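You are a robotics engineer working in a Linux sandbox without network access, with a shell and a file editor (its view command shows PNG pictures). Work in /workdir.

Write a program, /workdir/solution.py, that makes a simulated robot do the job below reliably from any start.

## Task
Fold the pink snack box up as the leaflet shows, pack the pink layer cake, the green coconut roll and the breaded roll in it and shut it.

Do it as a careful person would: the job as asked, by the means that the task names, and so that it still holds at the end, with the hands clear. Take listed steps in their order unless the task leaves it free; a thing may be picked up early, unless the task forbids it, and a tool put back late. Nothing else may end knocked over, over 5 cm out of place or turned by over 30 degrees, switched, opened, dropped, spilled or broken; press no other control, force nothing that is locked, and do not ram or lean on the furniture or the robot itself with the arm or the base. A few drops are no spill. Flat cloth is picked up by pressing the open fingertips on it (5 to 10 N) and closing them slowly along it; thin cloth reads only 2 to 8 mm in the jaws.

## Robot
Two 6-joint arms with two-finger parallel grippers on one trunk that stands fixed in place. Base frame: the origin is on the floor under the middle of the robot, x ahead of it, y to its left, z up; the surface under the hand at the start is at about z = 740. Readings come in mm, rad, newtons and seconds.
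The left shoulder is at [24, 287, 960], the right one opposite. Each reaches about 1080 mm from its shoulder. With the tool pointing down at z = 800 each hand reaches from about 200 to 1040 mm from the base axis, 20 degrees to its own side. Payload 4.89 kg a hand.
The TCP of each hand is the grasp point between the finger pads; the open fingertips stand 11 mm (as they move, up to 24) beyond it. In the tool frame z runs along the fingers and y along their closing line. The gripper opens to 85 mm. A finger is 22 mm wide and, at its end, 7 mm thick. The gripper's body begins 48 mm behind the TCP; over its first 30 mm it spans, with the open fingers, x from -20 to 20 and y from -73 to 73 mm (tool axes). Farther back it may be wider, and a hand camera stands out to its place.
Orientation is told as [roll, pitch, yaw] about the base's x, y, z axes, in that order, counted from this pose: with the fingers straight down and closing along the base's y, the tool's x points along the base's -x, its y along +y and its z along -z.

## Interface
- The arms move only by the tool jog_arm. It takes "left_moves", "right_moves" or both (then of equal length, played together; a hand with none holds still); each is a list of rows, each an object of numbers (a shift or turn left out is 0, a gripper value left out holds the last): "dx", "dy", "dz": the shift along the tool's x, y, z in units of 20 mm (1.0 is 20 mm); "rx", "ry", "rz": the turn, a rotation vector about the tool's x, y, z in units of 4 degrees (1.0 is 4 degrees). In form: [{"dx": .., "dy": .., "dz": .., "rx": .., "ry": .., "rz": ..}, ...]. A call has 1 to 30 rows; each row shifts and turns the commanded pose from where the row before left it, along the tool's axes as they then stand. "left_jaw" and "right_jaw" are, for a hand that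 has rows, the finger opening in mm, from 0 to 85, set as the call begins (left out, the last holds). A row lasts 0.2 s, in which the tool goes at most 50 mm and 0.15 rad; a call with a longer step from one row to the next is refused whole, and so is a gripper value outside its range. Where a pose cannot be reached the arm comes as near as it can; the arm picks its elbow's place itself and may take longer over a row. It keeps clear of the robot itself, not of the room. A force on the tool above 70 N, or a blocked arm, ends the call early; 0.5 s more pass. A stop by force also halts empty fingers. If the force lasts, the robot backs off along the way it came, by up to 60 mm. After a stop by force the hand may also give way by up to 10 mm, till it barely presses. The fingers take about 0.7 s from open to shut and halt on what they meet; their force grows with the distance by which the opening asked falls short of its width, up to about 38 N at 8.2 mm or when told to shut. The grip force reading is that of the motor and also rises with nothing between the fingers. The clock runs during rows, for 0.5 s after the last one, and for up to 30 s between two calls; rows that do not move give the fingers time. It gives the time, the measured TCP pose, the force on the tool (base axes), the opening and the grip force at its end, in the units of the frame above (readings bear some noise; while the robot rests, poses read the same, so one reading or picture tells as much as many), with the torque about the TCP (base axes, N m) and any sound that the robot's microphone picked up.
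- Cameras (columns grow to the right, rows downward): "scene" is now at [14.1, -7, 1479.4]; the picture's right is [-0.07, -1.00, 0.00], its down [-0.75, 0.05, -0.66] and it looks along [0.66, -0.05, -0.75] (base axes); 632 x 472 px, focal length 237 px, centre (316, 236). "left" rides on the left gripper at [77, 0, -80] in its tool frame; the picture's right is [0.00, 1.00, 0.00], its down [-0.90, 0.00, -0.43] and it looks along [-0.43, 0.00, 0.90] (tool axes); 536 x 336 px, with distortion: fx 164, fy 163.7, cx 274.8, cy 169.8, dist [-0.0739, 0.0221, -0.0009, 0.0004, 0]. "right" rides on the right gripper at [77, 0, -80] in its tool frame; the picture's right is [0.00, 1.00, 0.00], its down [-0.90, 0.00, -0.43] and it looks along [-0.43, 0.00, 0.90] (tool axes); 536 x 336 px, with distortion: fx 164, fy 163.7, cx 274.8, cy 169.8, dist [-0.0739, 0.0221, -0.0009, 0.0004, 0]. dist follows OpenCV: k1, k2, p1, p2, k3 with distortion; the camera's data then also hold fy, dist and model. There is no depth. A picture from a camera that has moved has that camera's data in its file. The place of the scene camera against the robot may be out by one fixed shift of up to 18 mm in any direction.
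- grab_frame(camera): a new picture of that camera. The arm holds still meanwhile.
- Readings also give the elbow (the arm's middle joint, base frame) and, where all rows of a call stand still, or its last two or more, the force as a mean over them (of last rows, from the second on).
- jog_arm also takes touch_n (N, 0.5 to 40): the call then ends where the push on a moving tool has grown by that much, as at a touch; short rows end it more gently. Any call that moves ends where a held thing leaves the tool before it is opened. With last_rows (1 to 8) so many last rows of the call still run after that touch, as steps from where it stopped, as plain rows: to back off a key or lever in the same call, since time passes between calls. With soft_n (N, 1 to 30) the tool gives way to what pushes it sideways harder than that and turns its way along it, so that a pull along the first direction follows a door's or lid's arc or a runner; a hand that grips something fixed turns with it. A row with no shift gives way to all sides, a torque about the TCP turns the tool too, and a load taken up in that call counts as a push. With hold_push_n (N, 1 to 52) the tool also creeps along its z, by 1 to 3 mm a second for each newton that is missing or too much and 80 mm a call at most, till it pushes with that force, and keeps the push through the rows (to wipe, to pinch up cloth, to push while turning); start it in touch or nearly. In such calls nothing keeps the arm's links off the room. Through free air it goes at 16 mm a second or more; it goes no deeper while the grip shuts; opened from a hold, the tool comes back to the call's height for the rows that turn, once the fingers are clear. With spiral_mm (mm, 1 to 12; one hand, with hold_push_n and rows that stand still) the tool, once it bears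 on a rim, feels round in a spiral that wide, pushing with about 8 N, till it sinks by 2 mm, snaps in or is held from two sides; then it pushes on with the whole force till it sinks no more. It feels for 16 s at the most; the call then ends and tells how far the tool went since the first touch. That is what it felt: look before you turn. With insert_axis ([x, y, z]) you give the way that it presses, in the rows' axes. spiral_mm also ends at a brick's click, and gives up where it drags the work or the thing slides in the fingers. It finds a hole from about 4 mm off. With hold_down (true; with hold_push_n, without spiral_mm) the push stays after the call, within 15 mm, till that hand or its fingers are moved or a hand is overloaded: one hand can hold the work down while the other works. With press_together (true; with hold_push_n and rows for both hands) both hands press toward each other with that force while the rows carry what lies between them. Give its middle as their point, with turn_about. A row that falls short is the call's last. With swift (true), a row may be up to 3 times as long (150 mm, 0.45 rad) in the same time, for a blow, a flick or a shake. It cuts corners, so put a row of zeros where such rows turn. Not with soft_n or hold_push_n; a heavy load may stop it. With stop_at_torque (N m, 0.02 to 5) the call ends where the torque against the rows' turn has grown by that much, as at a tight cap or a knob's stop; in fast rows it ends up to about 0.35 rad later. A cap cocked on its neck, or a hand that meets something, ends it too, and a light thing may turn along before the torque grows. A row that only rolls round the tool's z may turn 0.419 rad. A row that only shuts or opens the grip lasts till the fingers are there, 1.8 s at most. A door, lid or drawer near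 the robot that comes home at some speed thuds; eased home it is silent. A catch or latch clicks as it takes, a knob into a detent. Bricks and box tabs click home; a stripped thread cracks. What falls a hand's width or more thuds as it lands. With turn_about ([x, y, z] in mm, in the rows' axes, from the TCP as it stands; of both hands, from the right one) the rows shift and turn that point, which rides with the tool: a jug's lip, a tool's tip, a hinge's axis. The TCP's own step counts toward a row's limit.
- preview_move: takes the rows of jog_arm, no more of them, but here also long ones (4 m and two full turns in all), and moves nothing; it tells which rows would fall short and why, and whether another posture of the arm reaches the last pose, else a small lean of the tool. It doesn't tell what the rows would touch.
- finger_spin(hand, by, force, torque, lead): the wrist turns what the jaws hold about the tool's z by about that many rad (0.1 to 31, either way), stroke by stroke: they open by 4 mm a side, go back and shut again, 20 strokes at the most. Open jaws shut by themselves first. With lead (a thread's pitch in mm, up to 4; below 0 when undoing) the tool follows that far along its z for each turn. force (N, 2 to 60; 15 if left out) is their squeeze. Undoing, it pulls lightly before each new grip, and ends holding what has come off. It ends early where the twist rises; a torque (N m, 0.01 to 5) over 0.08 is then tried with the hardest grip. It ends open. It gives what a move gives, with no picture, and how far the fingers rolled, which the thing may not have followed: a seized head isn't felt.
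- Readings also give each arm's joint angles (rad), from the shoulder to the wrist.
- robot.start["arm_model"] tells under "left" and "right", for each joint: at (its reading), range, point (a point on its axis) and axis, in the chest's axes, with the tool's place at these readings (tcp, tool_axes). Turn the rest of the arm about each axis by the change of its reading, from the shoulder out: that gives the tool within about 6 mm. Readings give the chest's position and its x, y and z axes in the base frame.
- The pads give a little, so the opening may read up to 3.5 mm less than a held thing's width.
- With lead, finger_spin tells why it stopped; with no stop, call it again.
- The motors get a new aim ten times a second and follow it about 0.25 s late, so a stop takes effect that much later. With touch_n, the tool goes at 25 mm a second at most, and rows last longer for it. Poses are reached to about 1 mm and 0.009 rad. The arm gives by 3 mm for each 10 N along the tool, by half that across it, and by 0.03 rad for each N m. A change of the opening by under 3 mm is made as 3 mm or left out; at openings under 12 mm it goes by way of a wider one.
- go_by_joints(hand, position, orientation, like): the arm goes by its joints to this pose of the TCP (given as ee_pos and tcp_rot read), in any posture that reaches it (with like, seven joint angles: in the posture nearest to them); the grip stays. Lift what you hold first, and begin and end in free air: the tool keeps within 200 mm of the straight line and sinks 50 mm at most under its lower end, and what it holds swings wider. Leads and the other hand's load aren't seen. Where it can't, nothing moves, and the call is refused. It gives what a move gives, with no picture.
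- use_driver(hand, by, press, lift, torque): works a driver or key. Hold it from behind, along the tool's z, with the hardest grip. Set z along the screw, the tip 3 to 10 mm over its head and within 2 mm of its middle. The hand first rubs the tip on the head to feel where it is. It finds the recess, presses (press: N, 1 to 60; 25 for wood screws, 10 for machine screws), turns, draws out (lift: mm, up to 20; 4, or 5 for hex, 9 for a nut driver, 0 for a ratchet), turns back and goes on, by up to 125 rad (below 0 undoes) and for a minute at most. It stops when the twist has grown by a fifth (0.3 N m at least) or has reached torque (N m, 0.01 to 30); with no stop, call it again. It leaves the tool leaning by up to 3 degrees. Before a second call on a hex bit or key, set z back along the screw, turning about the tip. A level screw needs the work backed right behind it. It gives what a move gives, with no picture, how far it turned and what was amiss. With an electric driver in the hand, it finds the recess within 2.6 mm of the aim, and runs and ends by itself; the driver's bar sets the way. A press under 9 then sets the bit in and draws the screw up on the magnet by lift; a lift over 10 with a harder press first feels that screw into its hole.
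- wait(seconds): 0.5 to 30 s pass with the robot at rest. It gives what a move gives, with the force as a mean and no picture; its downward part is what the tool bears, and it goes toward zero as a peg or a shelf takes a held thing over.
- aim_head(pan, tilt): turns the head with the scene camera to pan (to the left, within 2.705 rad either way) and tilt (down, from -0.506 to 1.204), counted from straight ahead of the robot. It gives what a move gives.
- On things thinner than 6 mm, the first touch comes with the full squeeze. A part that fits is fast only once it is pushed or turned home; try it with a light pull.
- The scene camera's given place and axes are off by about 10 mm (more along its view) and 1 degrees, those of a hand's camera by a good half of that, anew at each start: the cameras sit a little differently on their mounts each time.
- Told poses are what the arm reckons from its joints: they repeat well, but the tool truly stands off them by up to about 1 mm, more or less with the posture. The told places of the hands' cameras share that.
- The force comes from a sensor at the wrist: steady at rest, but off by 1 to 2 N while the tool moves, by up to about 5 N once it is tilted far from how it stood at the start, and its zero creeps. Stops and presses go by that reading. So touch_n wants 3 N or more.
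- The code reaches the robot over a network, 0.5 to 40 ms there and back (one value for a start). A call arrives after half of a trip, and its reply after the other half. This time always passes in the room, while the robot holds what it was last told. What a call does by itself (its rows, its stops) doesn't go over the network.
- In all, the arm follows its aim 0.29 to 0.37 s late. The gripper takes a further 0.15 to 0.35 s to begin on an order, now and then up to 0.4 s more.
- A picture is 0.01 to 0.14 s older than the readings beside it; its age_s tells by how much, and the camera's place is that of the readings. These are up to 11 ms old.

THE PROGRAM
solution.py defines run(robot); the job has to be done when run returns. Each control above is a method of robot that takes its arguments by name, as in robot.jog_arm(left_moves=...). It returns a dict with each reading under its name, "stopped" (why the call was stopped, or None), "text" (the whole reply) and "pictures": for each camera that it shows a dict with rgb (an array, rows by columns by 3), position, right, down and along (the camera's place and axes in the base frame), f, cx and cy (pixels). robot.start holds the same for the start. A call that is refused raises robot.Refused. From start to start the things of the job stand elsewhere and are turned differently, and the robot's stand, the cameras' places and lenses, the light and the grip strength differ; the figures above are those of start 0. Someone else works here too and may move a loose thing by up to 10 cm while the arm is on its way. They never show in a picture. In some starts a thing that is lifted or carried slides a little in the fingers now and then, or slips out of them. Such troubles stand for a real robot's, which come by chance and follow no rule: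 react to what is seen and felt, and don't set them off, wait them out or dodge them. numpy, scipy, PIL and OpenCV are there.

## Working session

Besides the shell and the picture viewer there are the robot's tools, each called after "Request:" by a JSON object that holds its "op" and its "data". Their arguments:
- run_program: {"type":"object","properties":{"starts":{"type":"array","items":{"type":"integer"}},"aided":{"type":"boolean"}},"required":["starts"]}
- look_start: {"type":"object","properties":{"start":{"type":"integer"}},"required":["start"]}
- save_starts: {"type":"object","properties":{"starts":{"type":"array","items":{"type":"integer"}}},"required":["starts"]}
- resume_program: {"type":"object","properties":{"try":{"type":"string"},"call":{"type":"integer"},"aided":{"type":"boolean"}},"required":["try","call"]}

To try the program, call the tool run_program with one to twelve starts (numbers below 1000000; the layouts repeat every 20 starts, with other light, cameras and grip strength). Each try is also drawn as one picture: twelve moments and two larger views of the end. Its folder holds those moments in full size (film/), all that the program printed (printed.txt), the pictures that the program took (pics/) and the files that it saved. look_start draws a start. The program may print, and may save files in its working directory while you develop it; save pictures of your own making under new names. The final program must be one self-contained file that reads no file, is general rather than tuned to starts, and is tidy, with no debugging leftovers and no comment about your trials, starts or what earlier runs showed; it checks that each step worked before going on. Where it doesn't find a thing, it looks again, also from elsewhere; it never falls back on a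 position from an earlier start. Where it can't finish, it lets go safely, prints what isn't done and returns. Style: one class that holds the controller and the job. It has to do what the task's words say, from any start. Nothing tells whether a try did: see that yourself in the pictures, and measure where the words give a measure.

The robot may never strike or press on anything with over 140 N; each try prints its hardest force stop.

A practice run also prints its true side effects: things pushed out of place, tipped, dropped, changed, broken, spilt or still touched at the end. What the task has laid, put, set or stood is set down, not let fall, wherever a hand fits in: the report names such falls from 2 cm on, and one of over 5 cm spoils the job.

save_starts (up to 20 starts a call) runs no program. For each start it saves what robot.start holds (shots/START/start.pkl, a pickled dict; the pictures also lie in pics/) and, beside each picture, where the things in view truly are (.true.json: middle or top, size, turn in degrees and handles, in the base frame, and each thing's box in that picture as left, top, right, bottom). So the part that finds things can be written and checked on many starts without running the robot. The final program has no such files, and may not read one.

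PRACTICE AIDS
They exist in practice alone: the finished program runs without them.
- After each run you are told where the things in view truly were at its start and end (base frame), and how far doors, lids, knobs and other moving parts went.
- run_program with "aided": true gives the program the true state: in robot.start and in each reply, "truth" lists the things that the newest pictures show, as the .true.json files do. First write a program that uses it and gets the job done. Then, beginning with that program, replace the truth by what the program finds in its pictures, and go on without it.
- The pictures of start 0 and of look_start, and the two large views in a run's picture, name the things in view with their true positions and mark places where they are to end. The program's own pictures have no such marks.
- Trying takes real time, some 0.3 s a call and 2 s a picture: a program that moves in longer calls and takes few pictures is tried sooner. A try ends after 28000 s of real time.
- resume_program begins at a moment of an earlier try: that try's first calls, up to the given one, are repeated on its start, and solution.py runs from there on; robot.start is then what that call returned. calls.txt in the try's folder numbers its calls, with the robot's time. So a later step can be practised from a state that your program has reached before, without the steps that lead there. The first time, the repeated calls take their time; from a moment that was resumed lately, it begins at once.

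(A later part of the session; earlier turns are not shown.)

Request:
{"op": "resume_program", "data": {"try": "089_start619", "call": 108}}

```text
start 619: the program ran to its end; ended at 237 s after 13 calls; force stops 0; side effects: kue box is still touched; kue box right front ear is still touched; picture: runs/094_start619/film.png
truly, at the start (base frame, mm): pink snack box middle [595.0, 19.0, 741.0], turned 2.0 degrees; pink layer cake middle [575.0, -220.0, 754.0], turned -97.0 degrees; pink snack box inside top [595.0, 21.0, 743.0], turned 2.0 degrees; green coconut roll middle [650.0, -224.0, 755.0], turned -93.0 degrees; breaded roll middle [725.0, -228.0, 755.0], turned -89.0 degrees; pink snack box back wall middle [591.0, 111.0, 741.0], turned to -0.0 degrees (shut 90.0, open 0.0); pink snack box left back ear middle [480.0, 106.0, 741.0], turned to 0.0 degrees (shut 90.0, open 0.0); pink snack box lid middle [588.0, 198.0, 741.0], turned to -0.0 degrees (shut 90.0, open 0.0); pink snack box left lid wing middle [487.0, 196.0, 741.0], turned to 0.0 degrees (shut 90.0, open 0.0); pink snack box left side middle [483.0, 15.0, 741.0], turned to -0.0 degrees (shut 90.0, open 0.0); square bamboo tray middle [638.0, -480.0, 751.0], turned -90.0 degrees; pink snack box right back ear middle [703.0, 115.0, 741.0], turned to 0.0 degrees (shut 90.0, open 0.0); pink snack box right lid wing middle [688.0, 205.0, 741.0], turned to 0.0 degrees (shut 90.0, open 0.0); pink snack box right side middle [707.0, 24.0, 741.0], turned to -0.0 degrees (shut 90.0, open 0.0); pink snack box lid flap middle [584.0, 279.0, 741.0], turned to 0.0 degrees (shut 90.0, open 0.0); pink snack box front wall middle [599.0, -72.0, 741.0], turned to -0.0 degrees (shut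 90.0, open 0.0)
truly, at the end (base frame, mm): pink snack box middle [590.0, 46.0, 741.0], turned -1.0 degrees; pink layer cake middle [575.0, -220.0, 754.0], turned -97.0 degrees; pink snack box inside top [590.0, 47.0, 743.0], turned -1.0 degrees; green coconut roll middle [650.0, -224.0, 755.0], turned -93.0 degrees; breaded roll middle [725.0, -228.0, 755.0], turned -89.0 degrees; pink snack box right front ear middle [668.0, 7.0, 768.0], turned to 155.0 degrees (shut 90.0, open 0.0); pink snack box right side middle [681.0, 44.0, 766.0], turned to 80.0 degrees (shut 90.0, open 0.0); pink snack box back wall middle [592.0, 137.0, 742.0], turned to 0.0 degrees (shut 90.0, open 0.0); pink snack box front wall middle [588.0, -46.0, 741.0], turned to -0.0 degrees (shut 90.0, open 0.0); pink snack box left side middle [503.0, 47.0, 767.0], turned to 88.4 degrees (shut 90.0, open 0.0); pink snack box left front ear middle [531.0, -17.0, 767.0], turned to 87.9 degrees (shut 90.0, open 0.0); pink snack box wall top middle [588.0, -75.0, 742.0], turned to 0.1 degrees (shut 90.0, open 0.0); pink snack box left back ear middle [496.0, 137.0, 766.0], turned to -18.6 degrees (shut 90.0, open 0.0); pink snack box right back ear middle [689.0, 134.0, 765.0], turned to -12.9 degrees (shut 90.0, open 0.0); pink snack box inner wall middle [587.0, -102.0, 742.0], turned to 0.0 degrees (shut 90.0, open 0.0); pink snack box lid middle [594.0, 224.0, 742.0], turned to -0.0 degrees (shut 90.0, open 0.0)
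truly, parts that move: pink snack box back wall turns from 90 (shut) to 0 (open) degrees: -0 at the start, -0 to -0 on the way, 0 at the end; pink snack box left back ear turns from 90 (shut) to 0 (open) degrees: 0 at the start, -38.3 to 0 on the way, -18.6 at the end; pink snack box lid turns from 90 (shut) to 0 (open) degrees: -0 at the start, -0 to -0 on the way, -0 at the end; pink snack box left lid wing turns from 90 (shut) to 0 (open) degrees: 0 at the start, 0 to 0 on the way, 0 at the end; pink snack box left side turns from 90 (shut) to 0 (open) degrees: -0 at the start, -0.1 to 149.1 on the way, 88.4 at the end; pink snack box right back ear turns from 90 (shut) to 0 (open) degrees: 0 at the start, -27.9 to 0 on the way, -12.9 at the end; pink snack box right lid wing turns from 90 (shut) to 0 (open) degrees: 0 at the start, 0 to 0 on the way, -0 at the end; pink snack box right side turns from 90 (shut) to 0 (open) degrees: -0 at the start, -0 to 146.7 on the way, 80 at the end
start L 1,-0,32
-8 L 1,0,32 R 1,-0,-0 -2.5,15.9,2.1
6 L 1,0,32 R 1,1,-0 -2.5,15.9,2.1
19 L 1,0,32 R 1,0,-1 -2.5,15.9,2.1
33 L 1,-0,32 R 3,-0,-1 -2.5,15.9,2.1
47 L -0,0,32 R 5,-1,0 -3.0,15.9,2.1
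60 L -0,0,32 R 1,-1,-1 -2.9,15.9,2.1
74 L -0,0,32 R 1,-1,-0 -2.9,15.9,2.1
88 L -0,0,32 R 1,-1,-0 -3.0,15.9,2.1
101 L -0,-0,32 R 1,-1,-1 -3.0,15.9,2.1
115 L -0,0,32 R 0,-1,-0 -3.0,15.9,2.1
129 L -1,0,32 R 0,-1,-0 -2.9,15.9,2.1
142 L -0,0,32 R -1,-1,-0 -2.9,15.9,2.1
156 L -0,-0,32 R -1,-1,-0 -2.9,15.9,2.1
```

```bash
cd /workdir && dev/final
```

```text
1113 solution.py
```

Request:
{"op": "run_program", "data": {"starts": [600,603,605,606,609,610,613,614,617,618,628,632]}}

```text
start 600: the program ran to its end; ended at 842 s after 436 calls; force stops 0; side effects: none; picture: runs/095_start600/film.png
truly, at the start (base frame, mm): pink snack box middle [639.0, 79.0, 741.0], turned 4.0 degrees; pink layer cake middle [565.0, -247.0, 754.0], turned -90.0 degrees; pink snack box inside top [639.0, 81.0, 743.0], turned 4.0 degrees; green coconut roll middle [640.0, -241.0, 755.0], turned -86.0 degrees; breaded roll middle [715.0, -236.0, 755.0], turned -82.0 degrees; pink snack box lid middle [626.0, 257.0, 741.0], turned to -0.0 degrees (shut 90.0, open 0.0); pink snack box back wall middle [632.0, 171.0, 741.0], turned to -0.0 degrees (shut 90.0, open 0.0); pink snack box lid flap middle [620.0, 339.0, 741.0], turned to -0.0 degrees (shut 90.0, open 0.0); pink snack box right lid wing middle [726.0, 267.0, 741.0], turned to 0.0 degrees (shut 90.0, open 0.0); pink snack box left lid wing middle [525.0, 252.0, 741.0], turned to 0.0 degrees (shut 90.0, open 0.0); square bamboo tray middle [638.0, -480.0, 751.0], turned -90.0 degrees; pink snack box right back ear middle [744.0, 178.0, 741.0], turned to 0.0 degrees (shut 90.0, open 0.0); pink snack box left back ear middle [521.0, 162.0, 741.0], turned to 0.0 degrees (shut 90.0, open 0.0); steel cake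 dish middle [640.0, -241.0, 744.0], turned -86.0 degrees; pink snack box right side middle [751.0, 87.0, 741.0], turned to -0.0 degrees (shut 90.0, open 0.0); red tin middle [830.0, -530.0, 763.0], turned -90.0 degrees
truly, at the end (base frame, mm): pink snack box wall top middle [596.0, -30.0, 791.0], turned to 93.0 degrees (shut 90.0, open 0.0); pink snack box front wall middle [596.0, -33.0, 767.0], turned to 89.4 degrees (shut 90.0, open 0.0); pink snack box lid flap middle [596.0, -22.0, 772.0], turned to 87.5 degrees (shut 90.0, open 0.0); steel cake dish middle [640.0, -241.0, 744.0], turned -86.0 degrees; pink snack box lid middle [596.0, 41.0, 792.0], turned to 92.1 degrees (shut 90.0, open 0.0); pink snack box left side middle [509.0, 33.0, 767.0], turned to 89.9 degrees (shut 90.0, open 0.0); pink snack box right side middle [682.0, 34.0, 767.0], turned to 89.8 degrees (shut 90.0, open 0.0); square bamboo tray middle [638.0, -480.0, 751.0], turned -90.0 degrees; leaflet middle [924.0, 40.0, 873.0], turned -90.0 degrees; carrier handle middle [880.0, -370.0, 748.0], turned -90.0 degrees
truly, parts that move: pink snack box lid turns from 90 (shut) to 0 (open) degrees: -0 at the start, -0 to 92.1 on the way, 92.1 at the end; pink snack box back wall turns from 90 (shut) to 0 (open) degrees: -0 at the start, -0 to 90.7 on the way, 87.3 at the end; pink snack box lid flap turns from 90 (shut) to 0 (open) degrees: -0 at the start, -2.3 to 111.6 on the way, 87.5 at the end; pink snack box right lid wing turns from 90 (shut) to 0 (open) degrees: 0 at the start, 0 to 157.5 on the way, 92.6 at the end; pink snack box left lid wing turns from 90 (shut) to 0 (open) degrees: 0 at the start, 0 to 156.9 on the way, 92.2 at the end; pink snack box right back ear turns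 from 90 (shut) to 0 (open) degrees: 0 at the start, -28.2 to 163.6 on the way, 89.6 at the end; pink snack box left back ear turns from 90 (shut) to 0 (open) degrees: 0 at the start, -42.7 to 161.4 on the way, 89.6 at the end; pink snack box right side turns from 90 (shut) to 0 (open) degrees: -0 at the start, -0 to 146.9 on the way, 89.8 at the end
The box is folded, packed and shut.

start 603: the program ran to its end; ended at 841 s after 440 calls; force stops 0; side effects: none; picture: runs/095_start603/film.png
truly, at the start (base frame, mm): pink snack box middle [628.0, 57.0, 741.0], turned 28.0 degrees; pink layer cake middle [580.0, -240.0, 754.0], turned -94.0 degrees; pink snack box inside top [627.0, 58.0, 743.0], turned 28.0 degrees; green coconut roll middle [655.0, -239.0, 755.0], turned -90.0 degrees; breaded roll middle [730.0, -239.0, 755.0], turned -86.0 degrees; square bamboo tray middle [638.0, -480.0, 751.0], turned -90.0 degrees; pink snack box back wall middle [584.0, 138.0, 741.0], turned to -0.0 degrees (shut 90.0, open 0.0); pink snack box left back ear middle [486.0, 84.0, 741.0], turned to 0.0 degrees (shut 90.0, open 0.0); steel cake dish middle [655.0, -239.0, 744.0], turned -90.0 degrees; pink snack box left side middle [529.0, 4.0, 741.0], turned to -0.0 degrees (shut 90.0, open 0.0); pink snack box lid middle [543.0, 214.0, 741.0], turned to -0.0 degrees (shut 90.0, open 0.0); pink snack box left lid wing middle [453.0, 169.0, 741.0], turned to 0.0 degrees (shut 90.0, open 0.0); sambal pot middle [565.0, -660.0, 753.0], turned -90.0 degrees; pink snack box right back ear middle [682.0, 190.0, 741.0], turned to 0.0 degrees (shut 90.0, open 0.0); pink snack box front wall middle [671.0, -24.0, 741.0], turned to -0.0 degrees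 (shut 90.0, open 0.0); pink snack box left front ear middle [573.0, -77.0, 741.0], turned to -0.0 degrees (shut 90.0, open 0.0)
truly, at the end (base frame, mm): pink snack box wall top middle [599.0, -32.0, 791.0], turned to 93.4 degrees (shut 90.0, open 0.0); pink snack box front wall middle [599.0, -35.0, 767.0], turned to 89.4 degrees (shut 90.0, open 0.0); pink snack box lid flap middle [599.0, -23.0, 771.0], turned to 87.4 degrees (shut 90.0, open 0.0); pink snack box inner wall middle [599.0, -28.0, 766.0], turned to 85.7 degrees (shut 90.0, open 0.0); steel cake dish middle [655.0, -239.0, 744.0], turned -90.0 degrees; pink snack box lid middle [597.0, 39.0, 792.0], turned to 92.2 degrees (shut 90.0, open 0.0); pink snack box left lid wing middle [516.0, 34.0, 773.0], turned to 93.1 degrees (shut 90.0, open 0.0); pink snack box left side middle [511.0, 30.0, 767.0], turned to 89.9 degrees (shut 90.0, open 0.0); pink snack box right side middle [684.0, 34.0, 767.0], turned to 89.8 degrees (shut 90.0, open 0.0); square bamboo tray middle [638.0, -480.0, 751.0], turned -90.0 degrees; leaflet middle [924.0, 40.0, 873.0], turned -90.0 degrees; carrier handle middle [881.0, -370.0, 748.0], turned -90.0 degrees
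truly, parts that move: pink snack box back wall turns from 90 (shut) to 0 (open) degrees: -0 at the start, -0 to 90.7 on the way, 87.5 at the end; pink snack box left back ear turns from 90 (shut) to 0 (open) degrees: 0 at the start, -37 to 162.2 on the way, 89.9 at the end; pink snack box left side turns from 90 (shut) to 0 (open) degrees: -0 at the start, -0.1 to 148.8 on the way, 89.9 at the end; pink snack box lid turns from 90 (shut) to 0 (open) degrees: -0 at the start, -0 to 92.2 on the way, 92.2 at the end; pink snack box left lid wing turns from 90 (shut) to 0 (open) degrees: 0 at the start, 0 to 158.2 on the way, 93.1 at the end; pink snack box right back ear turns from 90 (shut) to 0 (open) degrees: 0 at the start, -27.9 to 162.4 on the way, 89.8 at the end; pink snack box front wall turns from 90 (shut) to 0 (open) degrees: -0 at the start, -0 to 90.5 on the way, 89.4 at the end; pink snack box left front ear turns from 90 (shut) to 0 (open) degrees: -0 at the start, -37 to 153.5 on the way, 89.6 at the end
The box is folded, packed and shut.

start 605: the program ran to its end; ended at 848 s after 440 calls; force stops 0; side effects: none; picture: runs/095_start605/film.png
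truly, at the start (base frame, mm): pink snack box middle [655.0, 16.0, 741.0], turned 29.0 degrees; pink layer cake middle [562.0, -246.0, 754.0], turned -98.0 degrees; pink snack box inside top [654.0, 17.0, 743.0], turned 29.0 degrees; green coconut roll middle [637.0, -251.0, 755.0], turned -94.0 degrees; breaded roll middle [711.0, -256.0, 755.0], turned -90.0 degrees; steel cake dish middle [637.0, -251.0, 744.0], turned -94.0 degrees; pink snack box left back ear middle [513.0, 42.0, 741.0], turned to 0.0 degrees (shut 90.0, open 0.0); square bamboo tray middle [638.0, -480.0, 751.0], turned -90.0 degrees; pink snack box back wall middle [611.0, 96.0, 741.0], turned to -0.0 degrees (shut 90.0, open 0.0); pink snack box left front ear middle [602.0, -119.0, 741.0], turned to -0.0 degrees (shut 90.0, open 0.0); pink snack box left side middle [557.0, -38.0, 741.0], turned to -0.0 degrees (shut 90.0, open 0.0); pink snack box left lid wing middle [480.0, 126.0, 741.0], turned to 0.0 degrees (shut 90.0, open 0.0); pink snack box lid middle [569.0, 172.0, 741.0], turned to -0.0 degrees (shut 90.0, open 0.0); pink snack box right back ear middle [709.0, 150.0, 741.0], turned to 0.0 degrees (shut 90.0, open 0.0); pink snack box front wall middle [699.0, -65.0, 741.0], turned to -0.0 degrees (shut 90.0, open 0.0); pink snack box lid flap middle [530.0, 244.0, 741.0], turned to 0.0 degrees (shut 90.0, open 0.0)
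truly, at the end (base frame, mm): pink snack box wall top middle [602.0, -45.0, 791.0], turned to 93.2 degrees (shut 90.0, open 0.0); pink snack box front wall middle [603.0, -48.0, 767.0], turned to 89.4 degrees (shut 90.0, open 0.0); pink snack box inner wall middle [602.0, -41.0, 766.0], turned to 86.0 degrees (shut 90.0, open 0.0); pink snack box lid flap middle [602.0, -37.0, 767.0], turned to 85.6 degrees (shut 90.0, open 0.0); steel cake dish middle [637.0, -251.0, 744.0], turned -94.0 degrees; pink snack box lid middle [601.0, 25.0, 790.0], turned to 94.1 degrees (shut 90.0, open 0.0); pink snack box right side middle [687.0, 20.0, 767.0], turned to 89.9 degrees (shut 90.0, open 0.0); pink snack box left side middle [514.0, 16.0, 767.0], turned to 89.9 degrees (shut 90.0, open 0.0); square bamboo tray middle [638.0, -480.0, 751.0], turned -90.0 degrees; leaflet middle [924.0, 40.0, 873.0], turned -90.0 degrees; carrier handle middle [881.0, -370.0, 748.0], turned -90.0 degrees
truly, parts that move: pink snack box left back ear turns from 90 (shut) to 0 (open) degrees: 0 at the start, -39.6 to 160.3 on the way, 89.7 at the end; pink snack box back wall turns from 90 (shut) to 0 (open) degrees: -0 at the start, -0 to 90.6 on the way, 87.6 at the end; pink snack box left front ear turns from 90 (shut) to 0 (open) degrees: -0 at the start, -39.6 to 154.4 on the way, 89.6 at the end; pink snack box left side turns from 90 (shut) to 0 (open) degrees: -0 at the start, -0 to 149.5 on the way, 89.9 at the end; pink snack box left lid wing turns from 90 (shut) to 0 (open) degrees: 0 at the start, 0 to 155.5 on the way, 91.5 at the end; pink snack box lid turns from 90 (shut) to 0 (open) degrees: -0 at the start, -0 to 94.1 on the way, 94.1 at the end; pink snack box right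 back ear turns from 90 (shut) to 0 (open) degrees: 0 at the start, -27.9 to 163.9 on the way, 89.8 at the end; pink snack box front wall turns from 90 (shut) to 0 (open) degrees: -0 at the start, -0 to 90.6 on the way, 89.4 at the end
The box is folded, packed and shut.

start 606: the program ran to its end; ended at 853 s after 439 calls; force stops 0; side effects: none; picture: runs/095_start606/film.png
truly, at the start (base frame, mm): pink snack box middle [665.0, 69.0, 741.0], turned 10.0 degrees; pink layer cake middle [576.0, -213.0, 754.0], turned -96.0 degrees; pink snack box inside top [664.0, 71.0, 743.0], turned 10.0 degrees; green coconut roll middle [651.0, -216.0, 755.0], turned -92.0 degrees; breaded roll middle [726.0, -219.0, 755.0], turned -88.0 degrees; pink snack box left back ear middle [540.0, 140.0, 741.0], turned to 0.0 degrees (shut 90.0, open 0.0); pink snack box left side middle [555.0, 50.0, 741.0], turned to -0.0 degrees (shut 90.0, open 0.0); pink snack box back wall middle [649.0, 159.0, 741.0], turned to -0.0 degrees (shut 90.0, open 0.0); pink snack box left lid wing middle [535.0, 231.0, 741.0], turned to 0.0 degrees (shut 90.0, open 0.0); pink snack box lid middle [635.0, 245.0, 741.0], turned to -0.0 degrees (shut 90.0, open 0.0); pink snack box left front ear middle [570.0, -41.0, 741.0], turned to -0.0 degrees (shut 90.0, open 0.0); steel cake dish middle [651.0, -216.0, 744.0], turned -92.0 degrees; square bamboo tray middle [638.0, -480.0, 751.0], turned -90.0 degrees; pink snack box front wall middle [680.0, -22.0, 741.0], turned to -0.0 degrees (shut 90.0, open 0.0); pink snack box lid flap middle [621.0, 326.0, 741.0], turned to 0.0 degrees (shut 90.0, open 0.0); pink snack box wall top middle [685.0, -50.0, 741.0], turned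 to -0.0 degrees (shut 90.0, open 0.0)
truly, at the end (base frame, mm): pink snack box wall top middle [600.0, -7.0, 791.0], turned to 93.4 degrees (shut 90.0, open 0.0); pink snack box front wall middle [600.0, -11.0, 767.0], turned to 89.4 degrees (shut 90.0, open 0.0); pink snack box lid flap middle [600.0, 1.0, 767.0], turned to 86.0 degrees (shut 90.0, open 0.0); steel cake dish middle [651.0, -216.0, 744.0], turned -92.0 degrees; pink snack box lid middle [599.0, 63.0, 790.0], turned to 93.8 degrees (shut 90.0, open 0.0); pink snack box left side middle [513.0, 55.0, 767.0], turned to 89.9 degrees (shut 90.0, open 0.0); pink snack box right side middle [686.0, 57.0, 767.0], turned to 89.9 degrees (shut 90.0, open 0.0); leaflet middle [924.0, 40.0, 873.0], turned -90.0 degrees; square bamboo tray middle [638.0, -480.0, 751.0], turned -90.0 degrees
truly, parts that move: pink snack box left back ear turns from 90 (shut) to 0 (open) degrees: 0 at the start, -39.5 to 162.7 on the way, 91.9 at the end; pink snack box left side turns from 90 (shut) to 0 (open) degrees: -0 at the start, -0.1 to 149.4 on the way, 89.9 at the end; pink snack box back wall turns from 90 (shut) to 0 (open) degrees: -0 at the start, -0 to 90.7 on the way, 87.8 at the end; pink snack box left lid wing turns from 90 (shut) to 0 (open) degrees: 0 at the start, 0 to 157.7 on the way, 92.8 at the end; pink snack box lid turns from 90 (shut) to 0 (open) degrees: -0 at the start, -0 to 93.8 on the way, 93.8 at the end; pink snack box left front ear turns from 90 (shut) to 0 (open) degrees: -0 at the start, -39.6 to 152.7 on the way, 89.6 at the end; pink snack box front wall turns from 90 (shut) to 0 (open) degrees: -0 at the start, -0 to 90.6 on the way, 89.4 at the end; pink snack box lid flap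 turns from 90 (shut) to 0 (open) degrees: 0 at the start, -1.8 to 111.1 on the way, 86 at the end
The box is folded, packed and shut.

start 609: the program ran to its end; ended at 813 s after 425 calls; force stops 0; side effects: none; picture: runs/095_start609/film.png
truly, at the start (base frame, mm): pink snack box middle [652.0, 59.0, 741.0], turned 8.0 degrees; pink layer cake middle [561.0, -241.0, 754.0], turned -92.0 degrees; pink snack box inside top [652.0, 61.0, 743.0], turned 8.0 degrees; green coconut roll middle [636.0, -238.0, 755.0], turned -88.0 degrees; breaded roll middle [711.0, -236.0, 755.0], turned -84.0 degrees; pink snack box left back ear middle [528.0, 133.0, 741.0], turned to 0.0 degrees (shut 90.0, open 0.0); pink snack box left side middle [542.0, 43.0, 741.0], turned to -0.0 degrees (shut 90.0, open 0.0); pink snack box back wall middle [639.0, 150.0, 741.0], turned to -0.0 degrees (shut 90.0, open 0.0); pink snack box left lid wing middle [526.0, 224.0, 741.0], turned to 0.0 degrees (shut 90.0, open 0.0); pink snack box lid middle [626.0, 235.0, 741.0], turned to -0.0 degrees (shut 90.0, open 0.0); pink snack box left front ear middle [555.0, -49.0, 741.0], turned to -0.0 degrees (shut 90.0, open 0.0); pink snack box front wall middle [665.0, -32.0, 741.0], turned to -0.0 degrees (shut 90.0, open 0.0); square bamboo tray middle [638.0, -480.0, 751.0], turned -90.0 degrees; steel cake dish middle [636.0, -238.0, 744.0], turned -88.0 degrees; pink snack box right back ear middle [749.0, 165.0, 741.0], turned to 0.0 degrees (shut 90.0, open 0.0); pink snack box lid flap middle [614.0, 316.0, 741.0], turned to 0.0 degrees (shut 90.0, open 0.0)
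truly, at the end (base frame, mm): pink snack box wall top middle [602.0, -28.0, 791.0], turned to 93.5 degrees (shut 90.0, open 0.0); pink snack box front wall middle [602.0, -31.0, 767.0], turned to 89.4 degrees (shut 90.0, open 0.0); pink snack box lid flap middle [602.0, -20.0, 769.0], turned to 86.4 degrees (shut 90.0, open 0.0); steel cake dish middle [636.0, -238.0, 744.0], turned -88.0 degrees; pink snack box lid middle [601.0, 43.0, 791.0], turned to 93.3 degrees (shut 90.0, open 0.0); pink snack box left side middle [515.0, 35.0, 767.0], turned to 89.9 degrees (shut 90.0, open 0.0); pink snack box right side middle [688.0, 37.0, 767.0], turned to 89.8 degrees (shut 90.0, open 0.0); leaflet middle [924.0, 40.0, 873.0], turned -90.0 degrees; square bamboo tray middle [638.0, -480.0, 751.0], turned -90.0 degrees; carrier handle middle [881.0, -370.0, 748.0], turned -90.0 degrees
truly, parts that move: pink snack box left back ear turns from 90 (shut) to 0 (open) degrees: 0 at the start, -41.3 to 163.5 on the way, 89.4 at the end; pink snack box left side turns from 90 (shut) to 0 (open) degrees: -0 at the start, -0 to 149.9 on the way, 89.9 at the end; pink snack box back wall turns from 90 (shut) to 0 (open) degrees: -0 at the start, -0 to 90.7 on the way, 87.5 at the end; pink snack box left lid wing turns from 90 (shut) to 0 (open) degrees: 0 at the start, 0 to 155.3 on the way, 91.4 at the end; pink snack box lid turns from 90 (shut) to 0 (open) degrees: -0 at the start, -0 to 93.3 on the way, 93.3 at the end; pink snack box left front ear turns from 90 (shut) to 0 (open) degrees: -0 at the start, -41.3 to 153.6 on the way, 89.6 at the end; pink snack box front wall turns from 90 (shut) to 0 (open) degrees: -0 at the start, -0 to 90.6 on the way, 89.4 at the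 end; pink snack box right back ear turns from 90 (shut) to 0 (open) degrees: 0 at the start, -27.9 to 162.4 on the way, 89.4 at the end
The box is folded, packed and shut.

start 610: the program ran to its end; ended at 859 s after 440 calls; force stops 0; side effects: none; picture: runs/095_start610/film.png
truly, at the start (base frame, mm): pink snack box middle [673.0, 30.0, 741.0], turned 5.0 degrees; pink layer cake middle [585.0, -215.0, 754.0], turned -100.0 degrees; pink snack box inside top [673.0, 32.0, 743.0], turned 5.0 degrees; green coconut roll middle [660.0, -223.0, 755.0], turned -96.0 degrees; breaded roll middle [735.0, -231.0, 755.0], turned -92.0 degrees; pink snack box left back ear middle [555.0, 112.0, 741.0], turned to 0.0 degrees (shut 90.0, open 0.0); pink snack box left lid wing middle [558.0, 203.0, 741.0], turned to 0.0 degrees (shut 90.0, open 0.0); pink snack box left side middle [562.0, 21.0, 741.0], turned to -0.0 degrees (shut 90.0, open 0.0); pink snack box back wall middle [666.0, 122.0, 741.0], turned to -0.0 degrees (shut 90.0, open 0.0); steel cake dish middle [660.0, -223.0, 744.0], turned -96.0 degrees; pink snack box lid middle [659.0, 208.0, 741.0], turned to -0.0 degrees (shut 90.0, open 0.0); square bamboo tray middle [638.0, -480.0, 751.0], turned -90.0 degrees; pink snack box left front ear middle [569.0, -71.0, 741.0], turned to -0.0 degrees (shut 90.0, open 0.0); pink snack box lid flap middle [652.0, 290.0, 741.0], turned to 0.0 degrees (shut 90.0, open 0.0); pink snack box front wall middle [680.0, -61.0, 741.0], turned to -0.0 degrees (shut 90.0, open 0.0); pink snack box inner wall middle [684.0, -117.0, 741.0], turned to -0.0 degrees (shut 90.0, open 0.0)
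truly, at the end (base frame, mm): pink snack box wall top middle [600.0, -13.0, 791.0], turned to 93.2 degrees (shut 90.0, open 0.0); pink snack box front wall middle [600.0, -17.0, 767.0], turned to 89.4 degrees (shut 90.0, open 0.0); pink snack box lid flap middle [600.0, -5.0, 772.0], turned to 87.6 degrees (shut 90.0, open 0.0); steel cake dish middle [660.0, -223.0, 744.0], turned -96.0 degrees; pink snack box lid middle [599.0, 57.0, 792.0], turned to 92.0 degrees (shut 90.0, open 0.0); pink snack box left lid wing middle [518.0, 53.0, 774.0], turned to 92.6 degrees (shut 90.0, open 0.0); pink snack box left side middle [512.0, 49.0, 767.0], turned to 89.9 degrees (shut 90.0, open 0.0); pink snack box right side middle [685.0, 52.0, 767.0], turned to 89.8 degrees (shut 90.0, open 0.0); leaflet middle [918.0, 35.0, 873.0], turned -89.0 degrees; square bamboo tray middle [638.0, -480.0, 751.0], turned -90.0 degrees; carrier handle middle [880.0, -370.0, 748.0], turned -90.0 degrees
truly, parts that move: pink snack box left back ear turns from 90 (shut) to 0 (open) degrees: 0 at the start, -35.8 to 163.2 on the way, 91.5 at the end; pink snack box left lid wing turns from 90 (shut) to 0 (open) degrees: 0 at the start, 0 to 157.4 on the way, 92.6 at the end; pink snack box left side turns from 90 (shut) to 0 (open) degrees: -0 at the start, -0.1 to 148.6 on the way, 89.9 at the end; pink snack box back wall turns from 90 (shut) to 0 (open) degrees: -0 at the start, -0 to 90.6 on the way, 87.5 at the end; pink snack box lid turns from 90 (shut) to 0 (open) degrees: -0 at the start, -0 to 92 on the way, 92 at the end; pink snack box left front ear turns from 90 (shut) to 0 (open) degrees: -0 at the start, -35.9 to 153.1 on the way, 89.6 at the end; pink snack box lid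 flap turns from 90 (shut) to 0 (open) degrees: 0 at the start, -1.7 to 111.8 on the way, 87.6 at the end; pink snack box front wall turns from 90 (shut) to 0 (open) degrees: -0 at the start, -0 to 90.5 on the way, 89.4 at the end
The box is folded, packed and shut.

start 613: the program ran to its end; ended at 850 s after 422 calls; force stops 0; side effects: none; picture: runs/095_start613/film.png
truly, at the start (base frame, mm): pink snack box middle [649.0, 43.0, 741.0], turned 16.0 degrees; pink layer cake middle [586.0, -201.0, 754.0], turned -103.0 degrees; pink snack box inside top [649.0, 45.0, 743.0], turned 16.0 degrees; green coconut roll middle [660.0, -213.0, 755.0], turned -99.0 degrees; breaded roll middle [734.0, -226.0, 755.0], turned -95.0 degrees; square bamboo tray middle [638.0, -480.0, 751.0], turned -90.0 degrees; steel cake dish middle [660.0, -213.0, 744.0], turned -99.0 degrees; pink snack box back wall middle [624.0, 131.0, 741.0], turned to -0.0 degrees (shut 90.0, open 0.0); pink snack box lid middle [600.0, 214.0, 741.0], turned to -0.0 degrees (shut 90.0, open 0.0); pink snack box left back ear middle [517.0, 100.0, 741.0], turned to 0.0 degrees (shut 90.0, open 0.0); pink snack box left lid wing middle [503.0, 190.0, 741.0], turned to 0.0 degrees (shut 90.0, open 0.0); pink snack box left side middle [542.0, 12.0, 741.0], turned to -0.0 degrees (shut 90.0, open 0.0); red tin middle [830.0, -530.0, 763.0], turned -90.0 degrees; pink snack box right back ear middle [731.0, 161.0, 741.0], turned to 0.0 degrees (shut 90.0, open 0.0); pink snack box lid flap middle [577.0, 293.0, 741.0], turned to 0.0 degrees (shut 90.0, open 0.0); pink snack box right lid wing middle [696.0, 245.0, 741.0], turned to 0.0 degrees (shut 90.0, open 0.0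)
truly, at the end (base frame, mm): pink snack box wall top middle [598.0, -4.0, 791.0], turned to 92.9 degrees (shut 90.0, open 0.0); pink snack box front wall middle [598.0, -7.0, 767.0], turned to 89.4 degrees (shut 90.0, open 0.0); pink snack box lid flap middle [598.0, 4.0, 771.0], turned to 87.5 degrees (shut 90.0, open 0.0); pink snack box inner wall middle [598.0, 0.0, 767.0], turned to 86.2 degrees (shut 90.0, open 0.0); steel cake dish middle [660.0, -213.0, 744.0], turned -99.0 degrees; pink snack box lid middle [597.0, 66.0, 792.0], turned to 92.1 degrees (shut 90.0, open 0.0); pink snack box left side middle [511.0, 58.0, 767.0], turned to 90.0 degrees (shut 90.0, open 0.0); pink snack box right side middle [684.0, 61.0, 767.0], turned to 90.1 degrees (shut 90.0, open 0.0); leaflet middle [924.0, 40.0, 873.0], turned -90.0 degrees; square bamboo tray middle [638.0, -480.0, 751.0], turned -90.0 degrees; carrier handle middle [880.0, -370.0, 748.0], turned -90.0 degrees
truly, parts that move: pink snack box back wall turns from 90 (shut) to 0 (open) degrees: -0 at the start, -0 to 90.7 on the way, 87.8 at the end; pink snack box lid turns from 90 (shut) to 0 (open) degrees: -0 at the start, -0 to 92.1 on the way, 92.1 at the end; pink snack box left back ear turns from 90 (shut) to 0 (open) degrees: 0 at the start, -47.3 to 163 on the way, 92.6 at the end; pink snack box left lid wing turns from 90 (shut) to 0 (open) degrees: 0 at the start, 0 to 156.5 on the way, 92.2 at the end; pink snack box left side turns from 90 (shut) to 0 (open) degrees: -0 at the start, -0.1 to 151.4 on the way, 90 at the end; pink snack box right back ear turns from 90 (shut) to 0 (open) degrees: 0 at the start, -28 to 163.5 on the way, 92.7 at the end; pink snack box lid flap turns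 from 90 (shut) to 0 (open) degrees: 0 at the start, -1.8 to 112.9 on the way, 87.5 at the end; pink snack box right lid wing turns from 90 (shut) to 0 (open) degrees: 0 at the start, 0 to 156.4 on the way, 92.1 at the end
The box is folded, packed and shut.

start 614: the program ran to its end; ended at 848 s after 427 calls; force stops 0; side effects: none; picture: runs/095_start614/film.png
truly, at the start (base frame, mm): pink snack box middle [707.0, -29.0, 741.0], turned -7.0 degrees; pink layer cake middle [616.0, -296.0, 754.0], turned -104.0 degrees; pink snack box inside top [708.0, -28.0, 743.0], turned -7.0 degrees; green coconut roll middle [690.0, -309.0, 755.0], turned -100.0 degrees; breaded roll middle [764.0, -322.0, 755.0], turned -96.0 degrees; pink snack box left back ear middle [608.0, 75.0, 741.0], turned to 0.0 degrees (shut 90.0, open 0.0); pink snack box left lid wing middle [629.0, 163.0, 741.0], turned to 0.0 degrees (shut 90.0, open 0.0); pink snack box left side middle [597.0, -16.0, 741.0], turned to -0.0 degrees (shut 90.0, open 0.0); pink snack box back wall middle [718.0, 62.0, 741.0], turned to -0.0 degrees (shut 90.0, open 0.0); pink snack box lid middle [729.0, 148.0, 741.0], turned to -0.0 degrees (shut 90.0, open 0.0); square bamboo tray middle [688.0, -580.0, 751.0], turned -90.0 degrees; pink snack box lid flap middle [738.0, 229.0, 741.0], turned to 0.0 degrees (shut 90.0, open 0.0); pink snack box left front ear middle [586.0, -108.0, 741.0], turned to -0.0 degrees (shut 90.0, open 0.0); pink snack box right lid wing middle [829.0, 139.0, 741.0], turned to 0.0 degrees (shut 90.0, open 0.0); pink snack box front wall middle [697.0, -120.0, 741.0], turned to -0.0 degrees (shut 90.0, open 0.0); steel cake dish middle [690.0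, -309.0, 744.0], turned -100.0 degrees
truly, at the end (base frame, mm): pink snack box wall top middle [648.0, -97.0, 791.0], turned to 93.4 degrees (shut 90.0, open 0.0); pink snack box front wall middle [648.0, -100.0, 767.0], turned to 89.4 degrees (shut 90.0, open 0.0); pink snack box lid flap middle [647.0, -88.0, 771.0], turned to 87.2 degrees (shut 90.0, open 0.0); pink snack box inner wall middle [648.0, -93.0, 766.0], turned to 85.8 degrees (shut 90.0, open 0.0); steel cake dish middle [690.0, -309.0, 744.0], turned -100.0 degrees; pink snack box lid middle [646.0, -26.0, 792.0], turned to 92.4 degrees (shut 90.0, open 0.0); pink snack box left side middle [560.0, -35.0, 767.0], turned to 89.9 degrees (shut 90.0, open 0.0); pink snack box right side middle [733.0, -31.0, 767.0], turned to 89.8 degrees (shut 90.0, open 0.0); leaflet middle [974.0, -60.0, 873.0], turned -90.0 degrees; square bamboo tray middle [688.0, -580.0, 751.0], turned -90.0 degrees; carrier handle middle [931.0, -470.0, 748.0], turned -90.0 degrees
truly, parts that move: pink snack box left back ear turns from 90 (shut) to 0 (open) degrees: 0 at the start, -40.3 to 162.8 on the way, 90.4 at the end; pink snack box left lid wing turns from 90 (shut) to 0 (open) degrees: 0 at the start, 0 to 157 on the way, 92.3 at the end; pink snack box left side turns from 90 (shut) to 0 (open) degrees: -0 at the start, -0.1 to 149.6 on the way, 89.9 at the end; pink snack box back wall turns from 90 (shut) to 0 (open) degrees: -0 at the start, -0.1 to 90.7 on the way, 87.4 at the end; pink snack box lid turns from 90 (shut) to 0 (open) degrees: -0 at the start, -0 to 92.4 on the way, 92.4 at the end; pink snack box lid flap turns from 90 (shut) to 0 (open) degrees: 0 at the start, -1.9 to 111.4 on the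 way, 87.2 at the end; pink snack box left front ear turns from 90 (shut) to 0 (open) degrees: -0 at the start, -40.3 to 152.8 on the way, 89.6 at the end; pink snack box right lid wing turns from 90 (shut) to 0 (open) degrees: 0 at the start, -0.2 to 157 on the way, 92.2 at the end
The box is folded, packed and shut.

start 617: the program ran to its end; ended at 852 s after 433 calls; force stops 0; side effects: none; picture: runs/095_start617/film.png
truly, at the start (base frame, mm): pink snack box middle [630.0, 43.0, 741.0], turned -18.0 degrees; pink layer cake middle [583.0, -237.0, 754.0], turned -93.0 degrees; pink snack box inside top [631.0, 45.0, 743.0], turned -18.0 degrees; green coconut roll middle [658.0, -236.0, 755.0], turned -89.0 degrees; breaded roll middle [733.0, -236.0, 755.0], turned -85.0 degrees; pink snack box back wall middle [659.0, 130.0, 741.0], turned to -0.0 degrees (shut 90.0, open 0.0); pink snack box lid middle [686.0, 212.0, 741.0], turned to -0.0 degrees (shut 90.0, open 0.0); pink snack box right back ear middle [765.0, 94.0, 741.0], turned to 0.0 degrees (shut 90.0, open 0.0); pink snack box left back ear middle [553.0, 165.0, 741.0], turned to 0.0 degrees (shut 90.0, open 0.0); pink snack box right side middle [736.0, 8.0, 741.0], turned to -0.0 degrees (shut 90.0, open 0.0); pink snack box right lid wing middle [783.0, 183.0, 741.0], turned to 0.0 degrees (shut 90.0, open 0.0); pink snack box left side middle [524.0, 78.0, 741.0], turned to -0.0 degrees (shut 90.0, open 0.0); pink snack box left lid wing middle [592.0, 247.0, 741.0], turned to 0.0 degrees (shut 90.0, open 0.0); pink snack box front wall middle [601.0, -44.0, 741.0], turned to -0.0 degrees (shut 90.0, open 0.0); pink snack box lid flap middle [712.0, 290.0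, 741.0], turned to 0.0 degrees (shut 90.0, open 0.0); leaflet middle [924.0, 40.0, 873.0], turned -90.0 degrees
truly, at the end (base frame, mm): pink snack box middle [591.0, 38.0, 741.0], turned -2.0 degrees; pink snack box wall top middle [589.0, -25.0, 791.0], turned to 93.5 degrees (shut 90.0, open 0.0); pink snack box front wall middle [589.0, -29.0, 767.0], turned to 89.4 degrees (shut 90.0, open 0.0); pink snack box lid flap middle [589.0, -17.0, 770.0], turned to 87.0 degrees (shut 90.0, open 0.0); steel cake dish middle [658.0, -236.0, 744.0], turned -89.0 degrees; pink snack box lid middle [592.0, 45.0, 791.0], turned to 92.6 degrees (shut 90.0, open 0.0); pink snack box right side middle [678.0, 35.0, 767.0], turned to 89.8 degrees (shut 90.0, open 0.0); pink snack box left side middle [505.0, 41.0, 767.0], turned to 90.1 degrees (shut 90.0, open 0.0); square bamboo tray middle [638.0, -480.0, 751.0], turned -90.0 degrees; leaflet middle [924.0, 40.0, 873.0], turned -90.0 degrees; carrier handle middle [880.0, -370.0, 748.0], turned -90.0 degrees
truly, parts that move: pink snack box back wall turns from 90 (shut) to 0 (open) degrees: -0 at the start, -0 to 90.7 on the way, 87.6 at the end; pink snack box lid turns from 90 (shut) to 0 (open) degrees: -0 at the start, -0 to 92.6 on the way, 92.6 at the end; pink snack box right back ear turns from 90 (shut) to 0 (open) degrees: 0 at the start, -27.9 to 162.6 on the way, 91.8 at the end; pink snack box left back ear turns from 90 (shut) to 0 (open) degrees: 0 at the start, -45.7 to 163.1 on the way, 91.8 at the end; pink snack box right side turns from 90 (shut) to 0 (open) degrees: -0 at the start, -0 to 146.7 on the way, 89.8 at the end; pink snack box right lid wing turns from 90 (shut) to 0 (open) degrees: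 0 at the start, 0 to 157.9 on the way, 92.8 at the end; pink snack box left side turns from 90 (shut) to 0 (open) degrees: -0 at the start, -0.1 to 151 on the way, 90.1 at the end; pink snack box left lid wing turns from 90 (shut) to 0 (open) degrees: 0 at the start, 0 to 156.4 on the way, 92.1 at the end
The box is folded, packed and shut.

start 618: the program ran to its end; ended at 859 s after 446 calls; force stops 0; side effects: none; picture: runs/095_start618/film.png
truly, at the start (base frame, mm): pink snack box middle [662.0, 69.0, 741.0], turned 15.0 degrees; pink layer cake middle [562.0, -221.0, 754.0], turned -94.0 degrees; pink snack box inside top [661.0, 70.0, 743.0], turned 15.0 degrees; green coconut roll middle [637.0, -222.0, 755.0], turned -90.0 degrees; breaded roll middle [712.0, -222.0, 755.0], turned -86.0 degrees; pink snack box left back ear middle [530.0, 128.0, 741.0], turned to 0.0 degrees (shut 90.0, open 0.0); pink snack box left side middle [554.0, 40.0, 741.0], turned to -0.0 degrees (shut 90.0, open 0.0); pink snack box back wall middle [638.0, 157.0, 741.0], turned to -0.0 degrees (shut 90.0, open 0.0); pink snack box left lid wing middle [518.0, 218.0, 741.0], turned to 0.0 degrees (shut 90.0, open 0.0); pink snack box lid middle [616.0, 241.0, 741.0], turned to -0.0 degrees (shut 90.0, open 0.0); pink snack box left front ear middle [578.0, -49.0, 741.0], turned to -0.0 degrees (shut 90.0, open 0.0); steel cake dish middle [637.0, -222.0, 744.0], turned -90.0 degrees; square bamboo tray middle [638.0, -480.0, 751.0], turned -90.0 degrees; pink snack box front wall middle [685.0, -20.0, 741.0], turned to -0.0 degrees (shut 90.0, open 0.0); pink snack box lid flap middle [594.0, 320.0, 741.0], turned to 0.0 degrees (shut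 90.0, open 0.0); pink snack box right back ear middle [746.0, 186.0, 741.0], turned to 0.0 degrees (shut 90.0, open 0.0)
truly, at the end (base frame, mm): pink snack box wall top middle [606.0, -10.0, 791.0], turned to 93.4 degrees (shut 90.0, open 0.0); pink snack box front wall middle [606.0, -14.0, 767.0], turned to 89.4 degrees (shut 90.0, open 0.0); pink snack box inner wall middle [606.0, -6.0, 766.0], turned to 85.7 degrees (shut 90.0, open 0.0); pink snack box lid flap middle [606.0, -2.0, 771.0], turned to 87.0 degrees (shut 90.0, open 0.0); steel cake dish middle [637.0, -222.0, 744.0], turned -90.0 degrees; pink snack box lid middle [605.0, 60.0, 791.0], turned to 92.6 degrees (shut 90.0, open 0.0); pink snack box left side middle [519.0, 52.0, 767.0], turned to 90.0 degrees (shut 90.0, open 0.0); pink snack box right side middle [692.0, 55.0, 767.0], turned to 89.8 degrees (shut 90.0, open 0.0); leaflet middle [924.0, 40.0, 873.0], turned -90.0 degrees; square bamboo tray middle [638.0, -480.0, 751.0], turned -90.0 degrees; carrier handle middle [881.0, -370.0, 748.0], turned -90.0 degrees
truly, parts that move: pink snack box left back ear turns from 90 (shut) to 0 (open) degrees: 0 at the start, -45.1 to 162.2 on the way, 90.1 at the end; pink snack box left side turns from 90 (shut) to 0 (open) degrees: -0 at the start, -0 to 150.8 on the way, 90 at the end; pink snack box back wall turns from 90 (shut) to 0 (open) degrees: -0 at the start, -0 to 90.7 on the way, 87.5 at the end; pink snack box left lid wing turns from 90 (shut) to 0 (open) degrees: 0 at the start, 0 to 157.5 on the way, 92.7 at the end; pink snack box lid turns from 90 (shut) to 0 (open) degrees: -0 at the start, -0 to 92.6 on the way, 92.6 at the end; pink snack box left front ear turns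 from 90 (shut) to 0 (open) degrees: -0 at the start, -45.2 to 155.2 on the way, 89.6 at the end; pink snack box front wall turns from 90 (shut) to 0 (open) degrees: -0 at the start, -0 to 90.6 on the way, 89.4 at the end; pink snack box lid flap turns from 90 (shut) to 0 (open) degrees: 0 at the start, -1.4 to 112 on the way, 87 at the end
The box is folded, packed and shut.

start 628: the program ran to its end; ended at 837 s after 423 calls; force stops 0; side effects: none; picture: runs/095_start628/film.png
truly, at the start (base frame, mm): pink snack box middle [638.0, -8.0, 741.0], turned 8.0 degrees; pink layer cake middle [591.0, -257.0, 754.0], turned -95.0 degrees; pink snack box inside top [637.0, -6.0, 743.0], turned 8.0 degrees; green coconut roll middle [667.0, -258.0, 755.0], turned -91.0 degrees; breaded roll middle [741.0, -260.0, 755.0], turned -87.0 degrees; pink snack box left back ear middle [515.0, 68.0, 741.0], turned to 0.0 degrees (shut 90.0, open 0.0); pink snack box back wall middle [625.0, 83.0, 741.0], turned to -0.0 degrees (shut 90.0, open 0.0); square bamboo tray middle [638.0, -530.0, 751.0], turned -90.0 degrees; pink snack box left lid wing middle [513.0, 158.0, 741.0], turned to 0.0 degrees (shut 90.0, open 0.0); pink snack box lid middle [613.0, 169.0, 741.0], turned to -0.0 degrees (shut 90.0, open 0.0); pink snack box left side middle [527.0, -23.0, 741.0], turned to -0.0 degrees (shut 90.0, open 0.0); steel cake dish middle [666.0, -258.0, 744.0], turned -91.0 degrees; pink snack box lid flap middle [602.0, 250.0, 741.0], turned to 0.0 degrees (shut 90.0, open 0.0); pink snack box right back ear middle [736.0, 98.0, 741.0], turned to 0.0 degrees (shut 90.0, open 0.0); pink snack box right lid wing middle [713.0, 186.0, 741.0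], turned to 0.0 degrees (shut 90.0, open 0.0); pink snack box left front ear middle [540.0, -114.0, 741.0], turned to -0.0 degrees (shut 90.0, open 0.0)
truly, at the end (base frame, mm): pink snack box wall top middle [597.0, -49.0, 791.0], turned to 93.3 degrees (shut 90.0, open 0.0); pink snack box front wall middle [597.0, -52.0, 767.0], turned to 89.4 degrees (shut 90.0, open 0.0); pink snack box lid flap middle [597.0, -41.0, 772.0], turned to 87.7 degrees (shut 90.0, open 0.0); pink snack box inner wall middle [597.0, -45.0, 766.0], turned to 85.9 degrees (shut 90.0, open 0.0); steel cake dish middle [666.0, -258.0, 744.0], turned -91.0 degrees; pink snack box lid middle [596.0, 21.0, 792.0], turned to 92.0 degrees (shut 90.0, open 0.0); pink snack box left side middle [510.0, 14.0, 767.0], turned to 89.9 degrees (shut 90.0, open 0.0); pink snack box right side middle [683.0, 15.0, 767.0], turned to 89.8 degrees (shut 90.0, open 0.0); leaflet middle [924.0, -10.0, 873.0], turned -90.0 degrees; square bamboo tray middle [638.0, -530.0, 751.0], turned -90.0 degrees; carrier handle middle [881.0, -420.0, 748.0], turned -90.0 degrees
truly, parts that move: pink snack box left back ear turns from 90 (shut) to 0 (open) degrees: 0 at the start, -42.7 to 163.7 on the way, 92.5 at the end; pink snack box back wall turns from 90 (shut) to 0 (open) degrees: -0 at the start, -0 to 90.7 on the way, 87.8 at the end; pink snack box left lid wing turns from 90 (shut) to 0 (open) degrees: 0 at the start, 0 to 158.2 on the way, 93.1 at the end; pink snack box lid turns from 90 (shut) to 0 (open) degrees: -0 at the start, -0 to 92 on the way, 92 at the end; pink snack box left side turns from 90 (shut) to 0 (open) degrees: -0 at the start, -0.1 to 150.2 on the way, 89.9 at the end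; pink snack box lid flap turns from 90 (shut) to 0 (open) degrees: 0 at the start, -1.9 to 112.4 on the way, 87.7 at the end; pink snack box right back ear turns from 90 (shut) to 0 (open) degrees: 0 at the start, -33.5 to 160.9 on the way, 92.5 at the end; pink snack box right lid wing turns from 90 (shut) to 0 (open) degrees: 0 at the start, 0 to 159.2 on the way, 93.8 at the end
The box is folded, packed and shut.

start 632: the program ran to its end; ended at 864 s after 431 calls; force stops 0; side effects: none; picture: runs/095_start632/film.png
truly, at the start (base frame, mm): pink snack box middle [620.0, 7.0, 741.0], turned -3.0 degrees; pink layer cake middle [563.0, -265.0, 754.0], turned -90.0 degrees; pink snack box inside top [620.0, 9.0, 743.0], turned -3.0 degrees; green coconut roll middle [638.0, -260.0, 755.0], turned -86.0 degrees; breaded roll middle [713.0, -255.0, 755.0], turned -82.0 degrees; pink snack box left back ear middle [513.0, 104.0, 741.0], turned to 0.0 degrees (shut 90.0, open 0.0); pink snack box back wall middle [625.0, 99.0, 741.0], turned to -0.0 degrees (shut 90.0, open 0.0); pink snack box left lid wing middle [529.0, 193.0, 741.0], turned to 0.0 degrees (shut 90.0, open 0.0); pink snack box left side middle [509.0, 13.0, 741.0], turned to -0.0 degrees (shut 90.0, open 0.0); pink snack box lid middle [629.0, 185.0, 741.0], turned to -0.0 degrees (shut 90.0, open 0.0); pink snack box lid flap middle [633.0, 267.0, 741.0], turned to 0.0 degrees (shut 90.0, open 0.0); pink snack box right back ear middle [736.0, 93.0, 741.0], turned to 0.0 degrees (shut 90.0, open 0.0); pink snack box left front ear middle [504.0, -80.0, 741.0], turned to -0.0 degrees (shut 90.0, open 0.0); pink snack box right lid wing middle [730.0, 183.0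, 741.0], turned to 0.0 degrees (shut 90.0, open 0.0); pink snack box front wall middle [616.0, -85.0, 741.0], turned to -0.0 degrees (shut 90.0, open 0.0); pink snack box right side middle [732.0, 2.0, 741.0], turned to -0.0 degrees (shut 90.0, open 0.0)
truly, at the end (base frame, mm): pink snack box wall top middle [599.0, -48.0, 791.0], turned to 93.3 degrees (shut 90.0, open 0.0); pink snack box front wall middle [599.0, -51.0, 767.0], turned to 89.4 degrees (shut 90.0, open 0.0); pink snack box lid flap middle [599.0, -39.0, 771.0], turned to 87.2 degrees (shut 90.0, open 0.0); pink snack box inner wall middle [599.0, -44.0, 766.0], turned to 85.9 degrees (shut 90.0, open 0.0); steel cake dish middle [638.0, -260.0, 744.0], turned -86.0 degrees; pink snack box lid middle [598.0, 23.0, 792.0], turned to 92.5 degrees (shut 90.0, open 0.0); pink snack box right side middle [684.0, 18.0, 767.0], turned to 90.0 degrees (shut 90.0, open 0.0); pink snack box left side middle [511.0, 14.0, 767.0], turned to 90.0 degrees (shut 90.0, open 0.0); square bamboo tray middle [638.0, -480.0, 751.0], turned -90.0 degrees; leaflet middle [920.0, 37.0, 873.0], turned -89.0 degrees; carrier handle middle [881.0, -370.0, 748.0], turned -90.0 degrees
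truly, parts that move: pink snack box left back ear turns from 90 (shut) to 0 (open) degrees: 0 at the start, -45.7 to 162.6 on the way, 91.1 at the end; pink snack box back wall turns from 90 (shut) to 0 (open) degrees: -0 at the start, -0 to 90.7 on the way, 87.4 at the end; pink snack box left lid wing turns from 90 (shut) to 0 (open) degrees: 0 at the start, 0 to 156.6 on the way, 92.2 at the end; pink snack box left side turns from 90 (shut) to 0 (open) degrees: -0 at the start, -0.1 to 151 on the way, 90 at the end; pink snack box lid turns from 90 (shut) to 0 (open) degrees: -0 at the start, -0 to 92.5 on the way, 92.5 at the end; pink snack box lid flap turns from 90 (shut) to 0 (open) degrees: 0 at the start, -2 to 112.1 on the way, 87.2 at the end; pink snack box right back ear turns from 90 (shut) to 0 (open) degrees: 0 at the start, -27.9 to 163.2 on the way, 91.1 at the end; pink snack box left front ear turns from 90 (shut) to 0 (open) degrees: -0 at the start, -45.7 to 154.6 on the way, 89.6 at the end
The box is folded, packed and shut.
```

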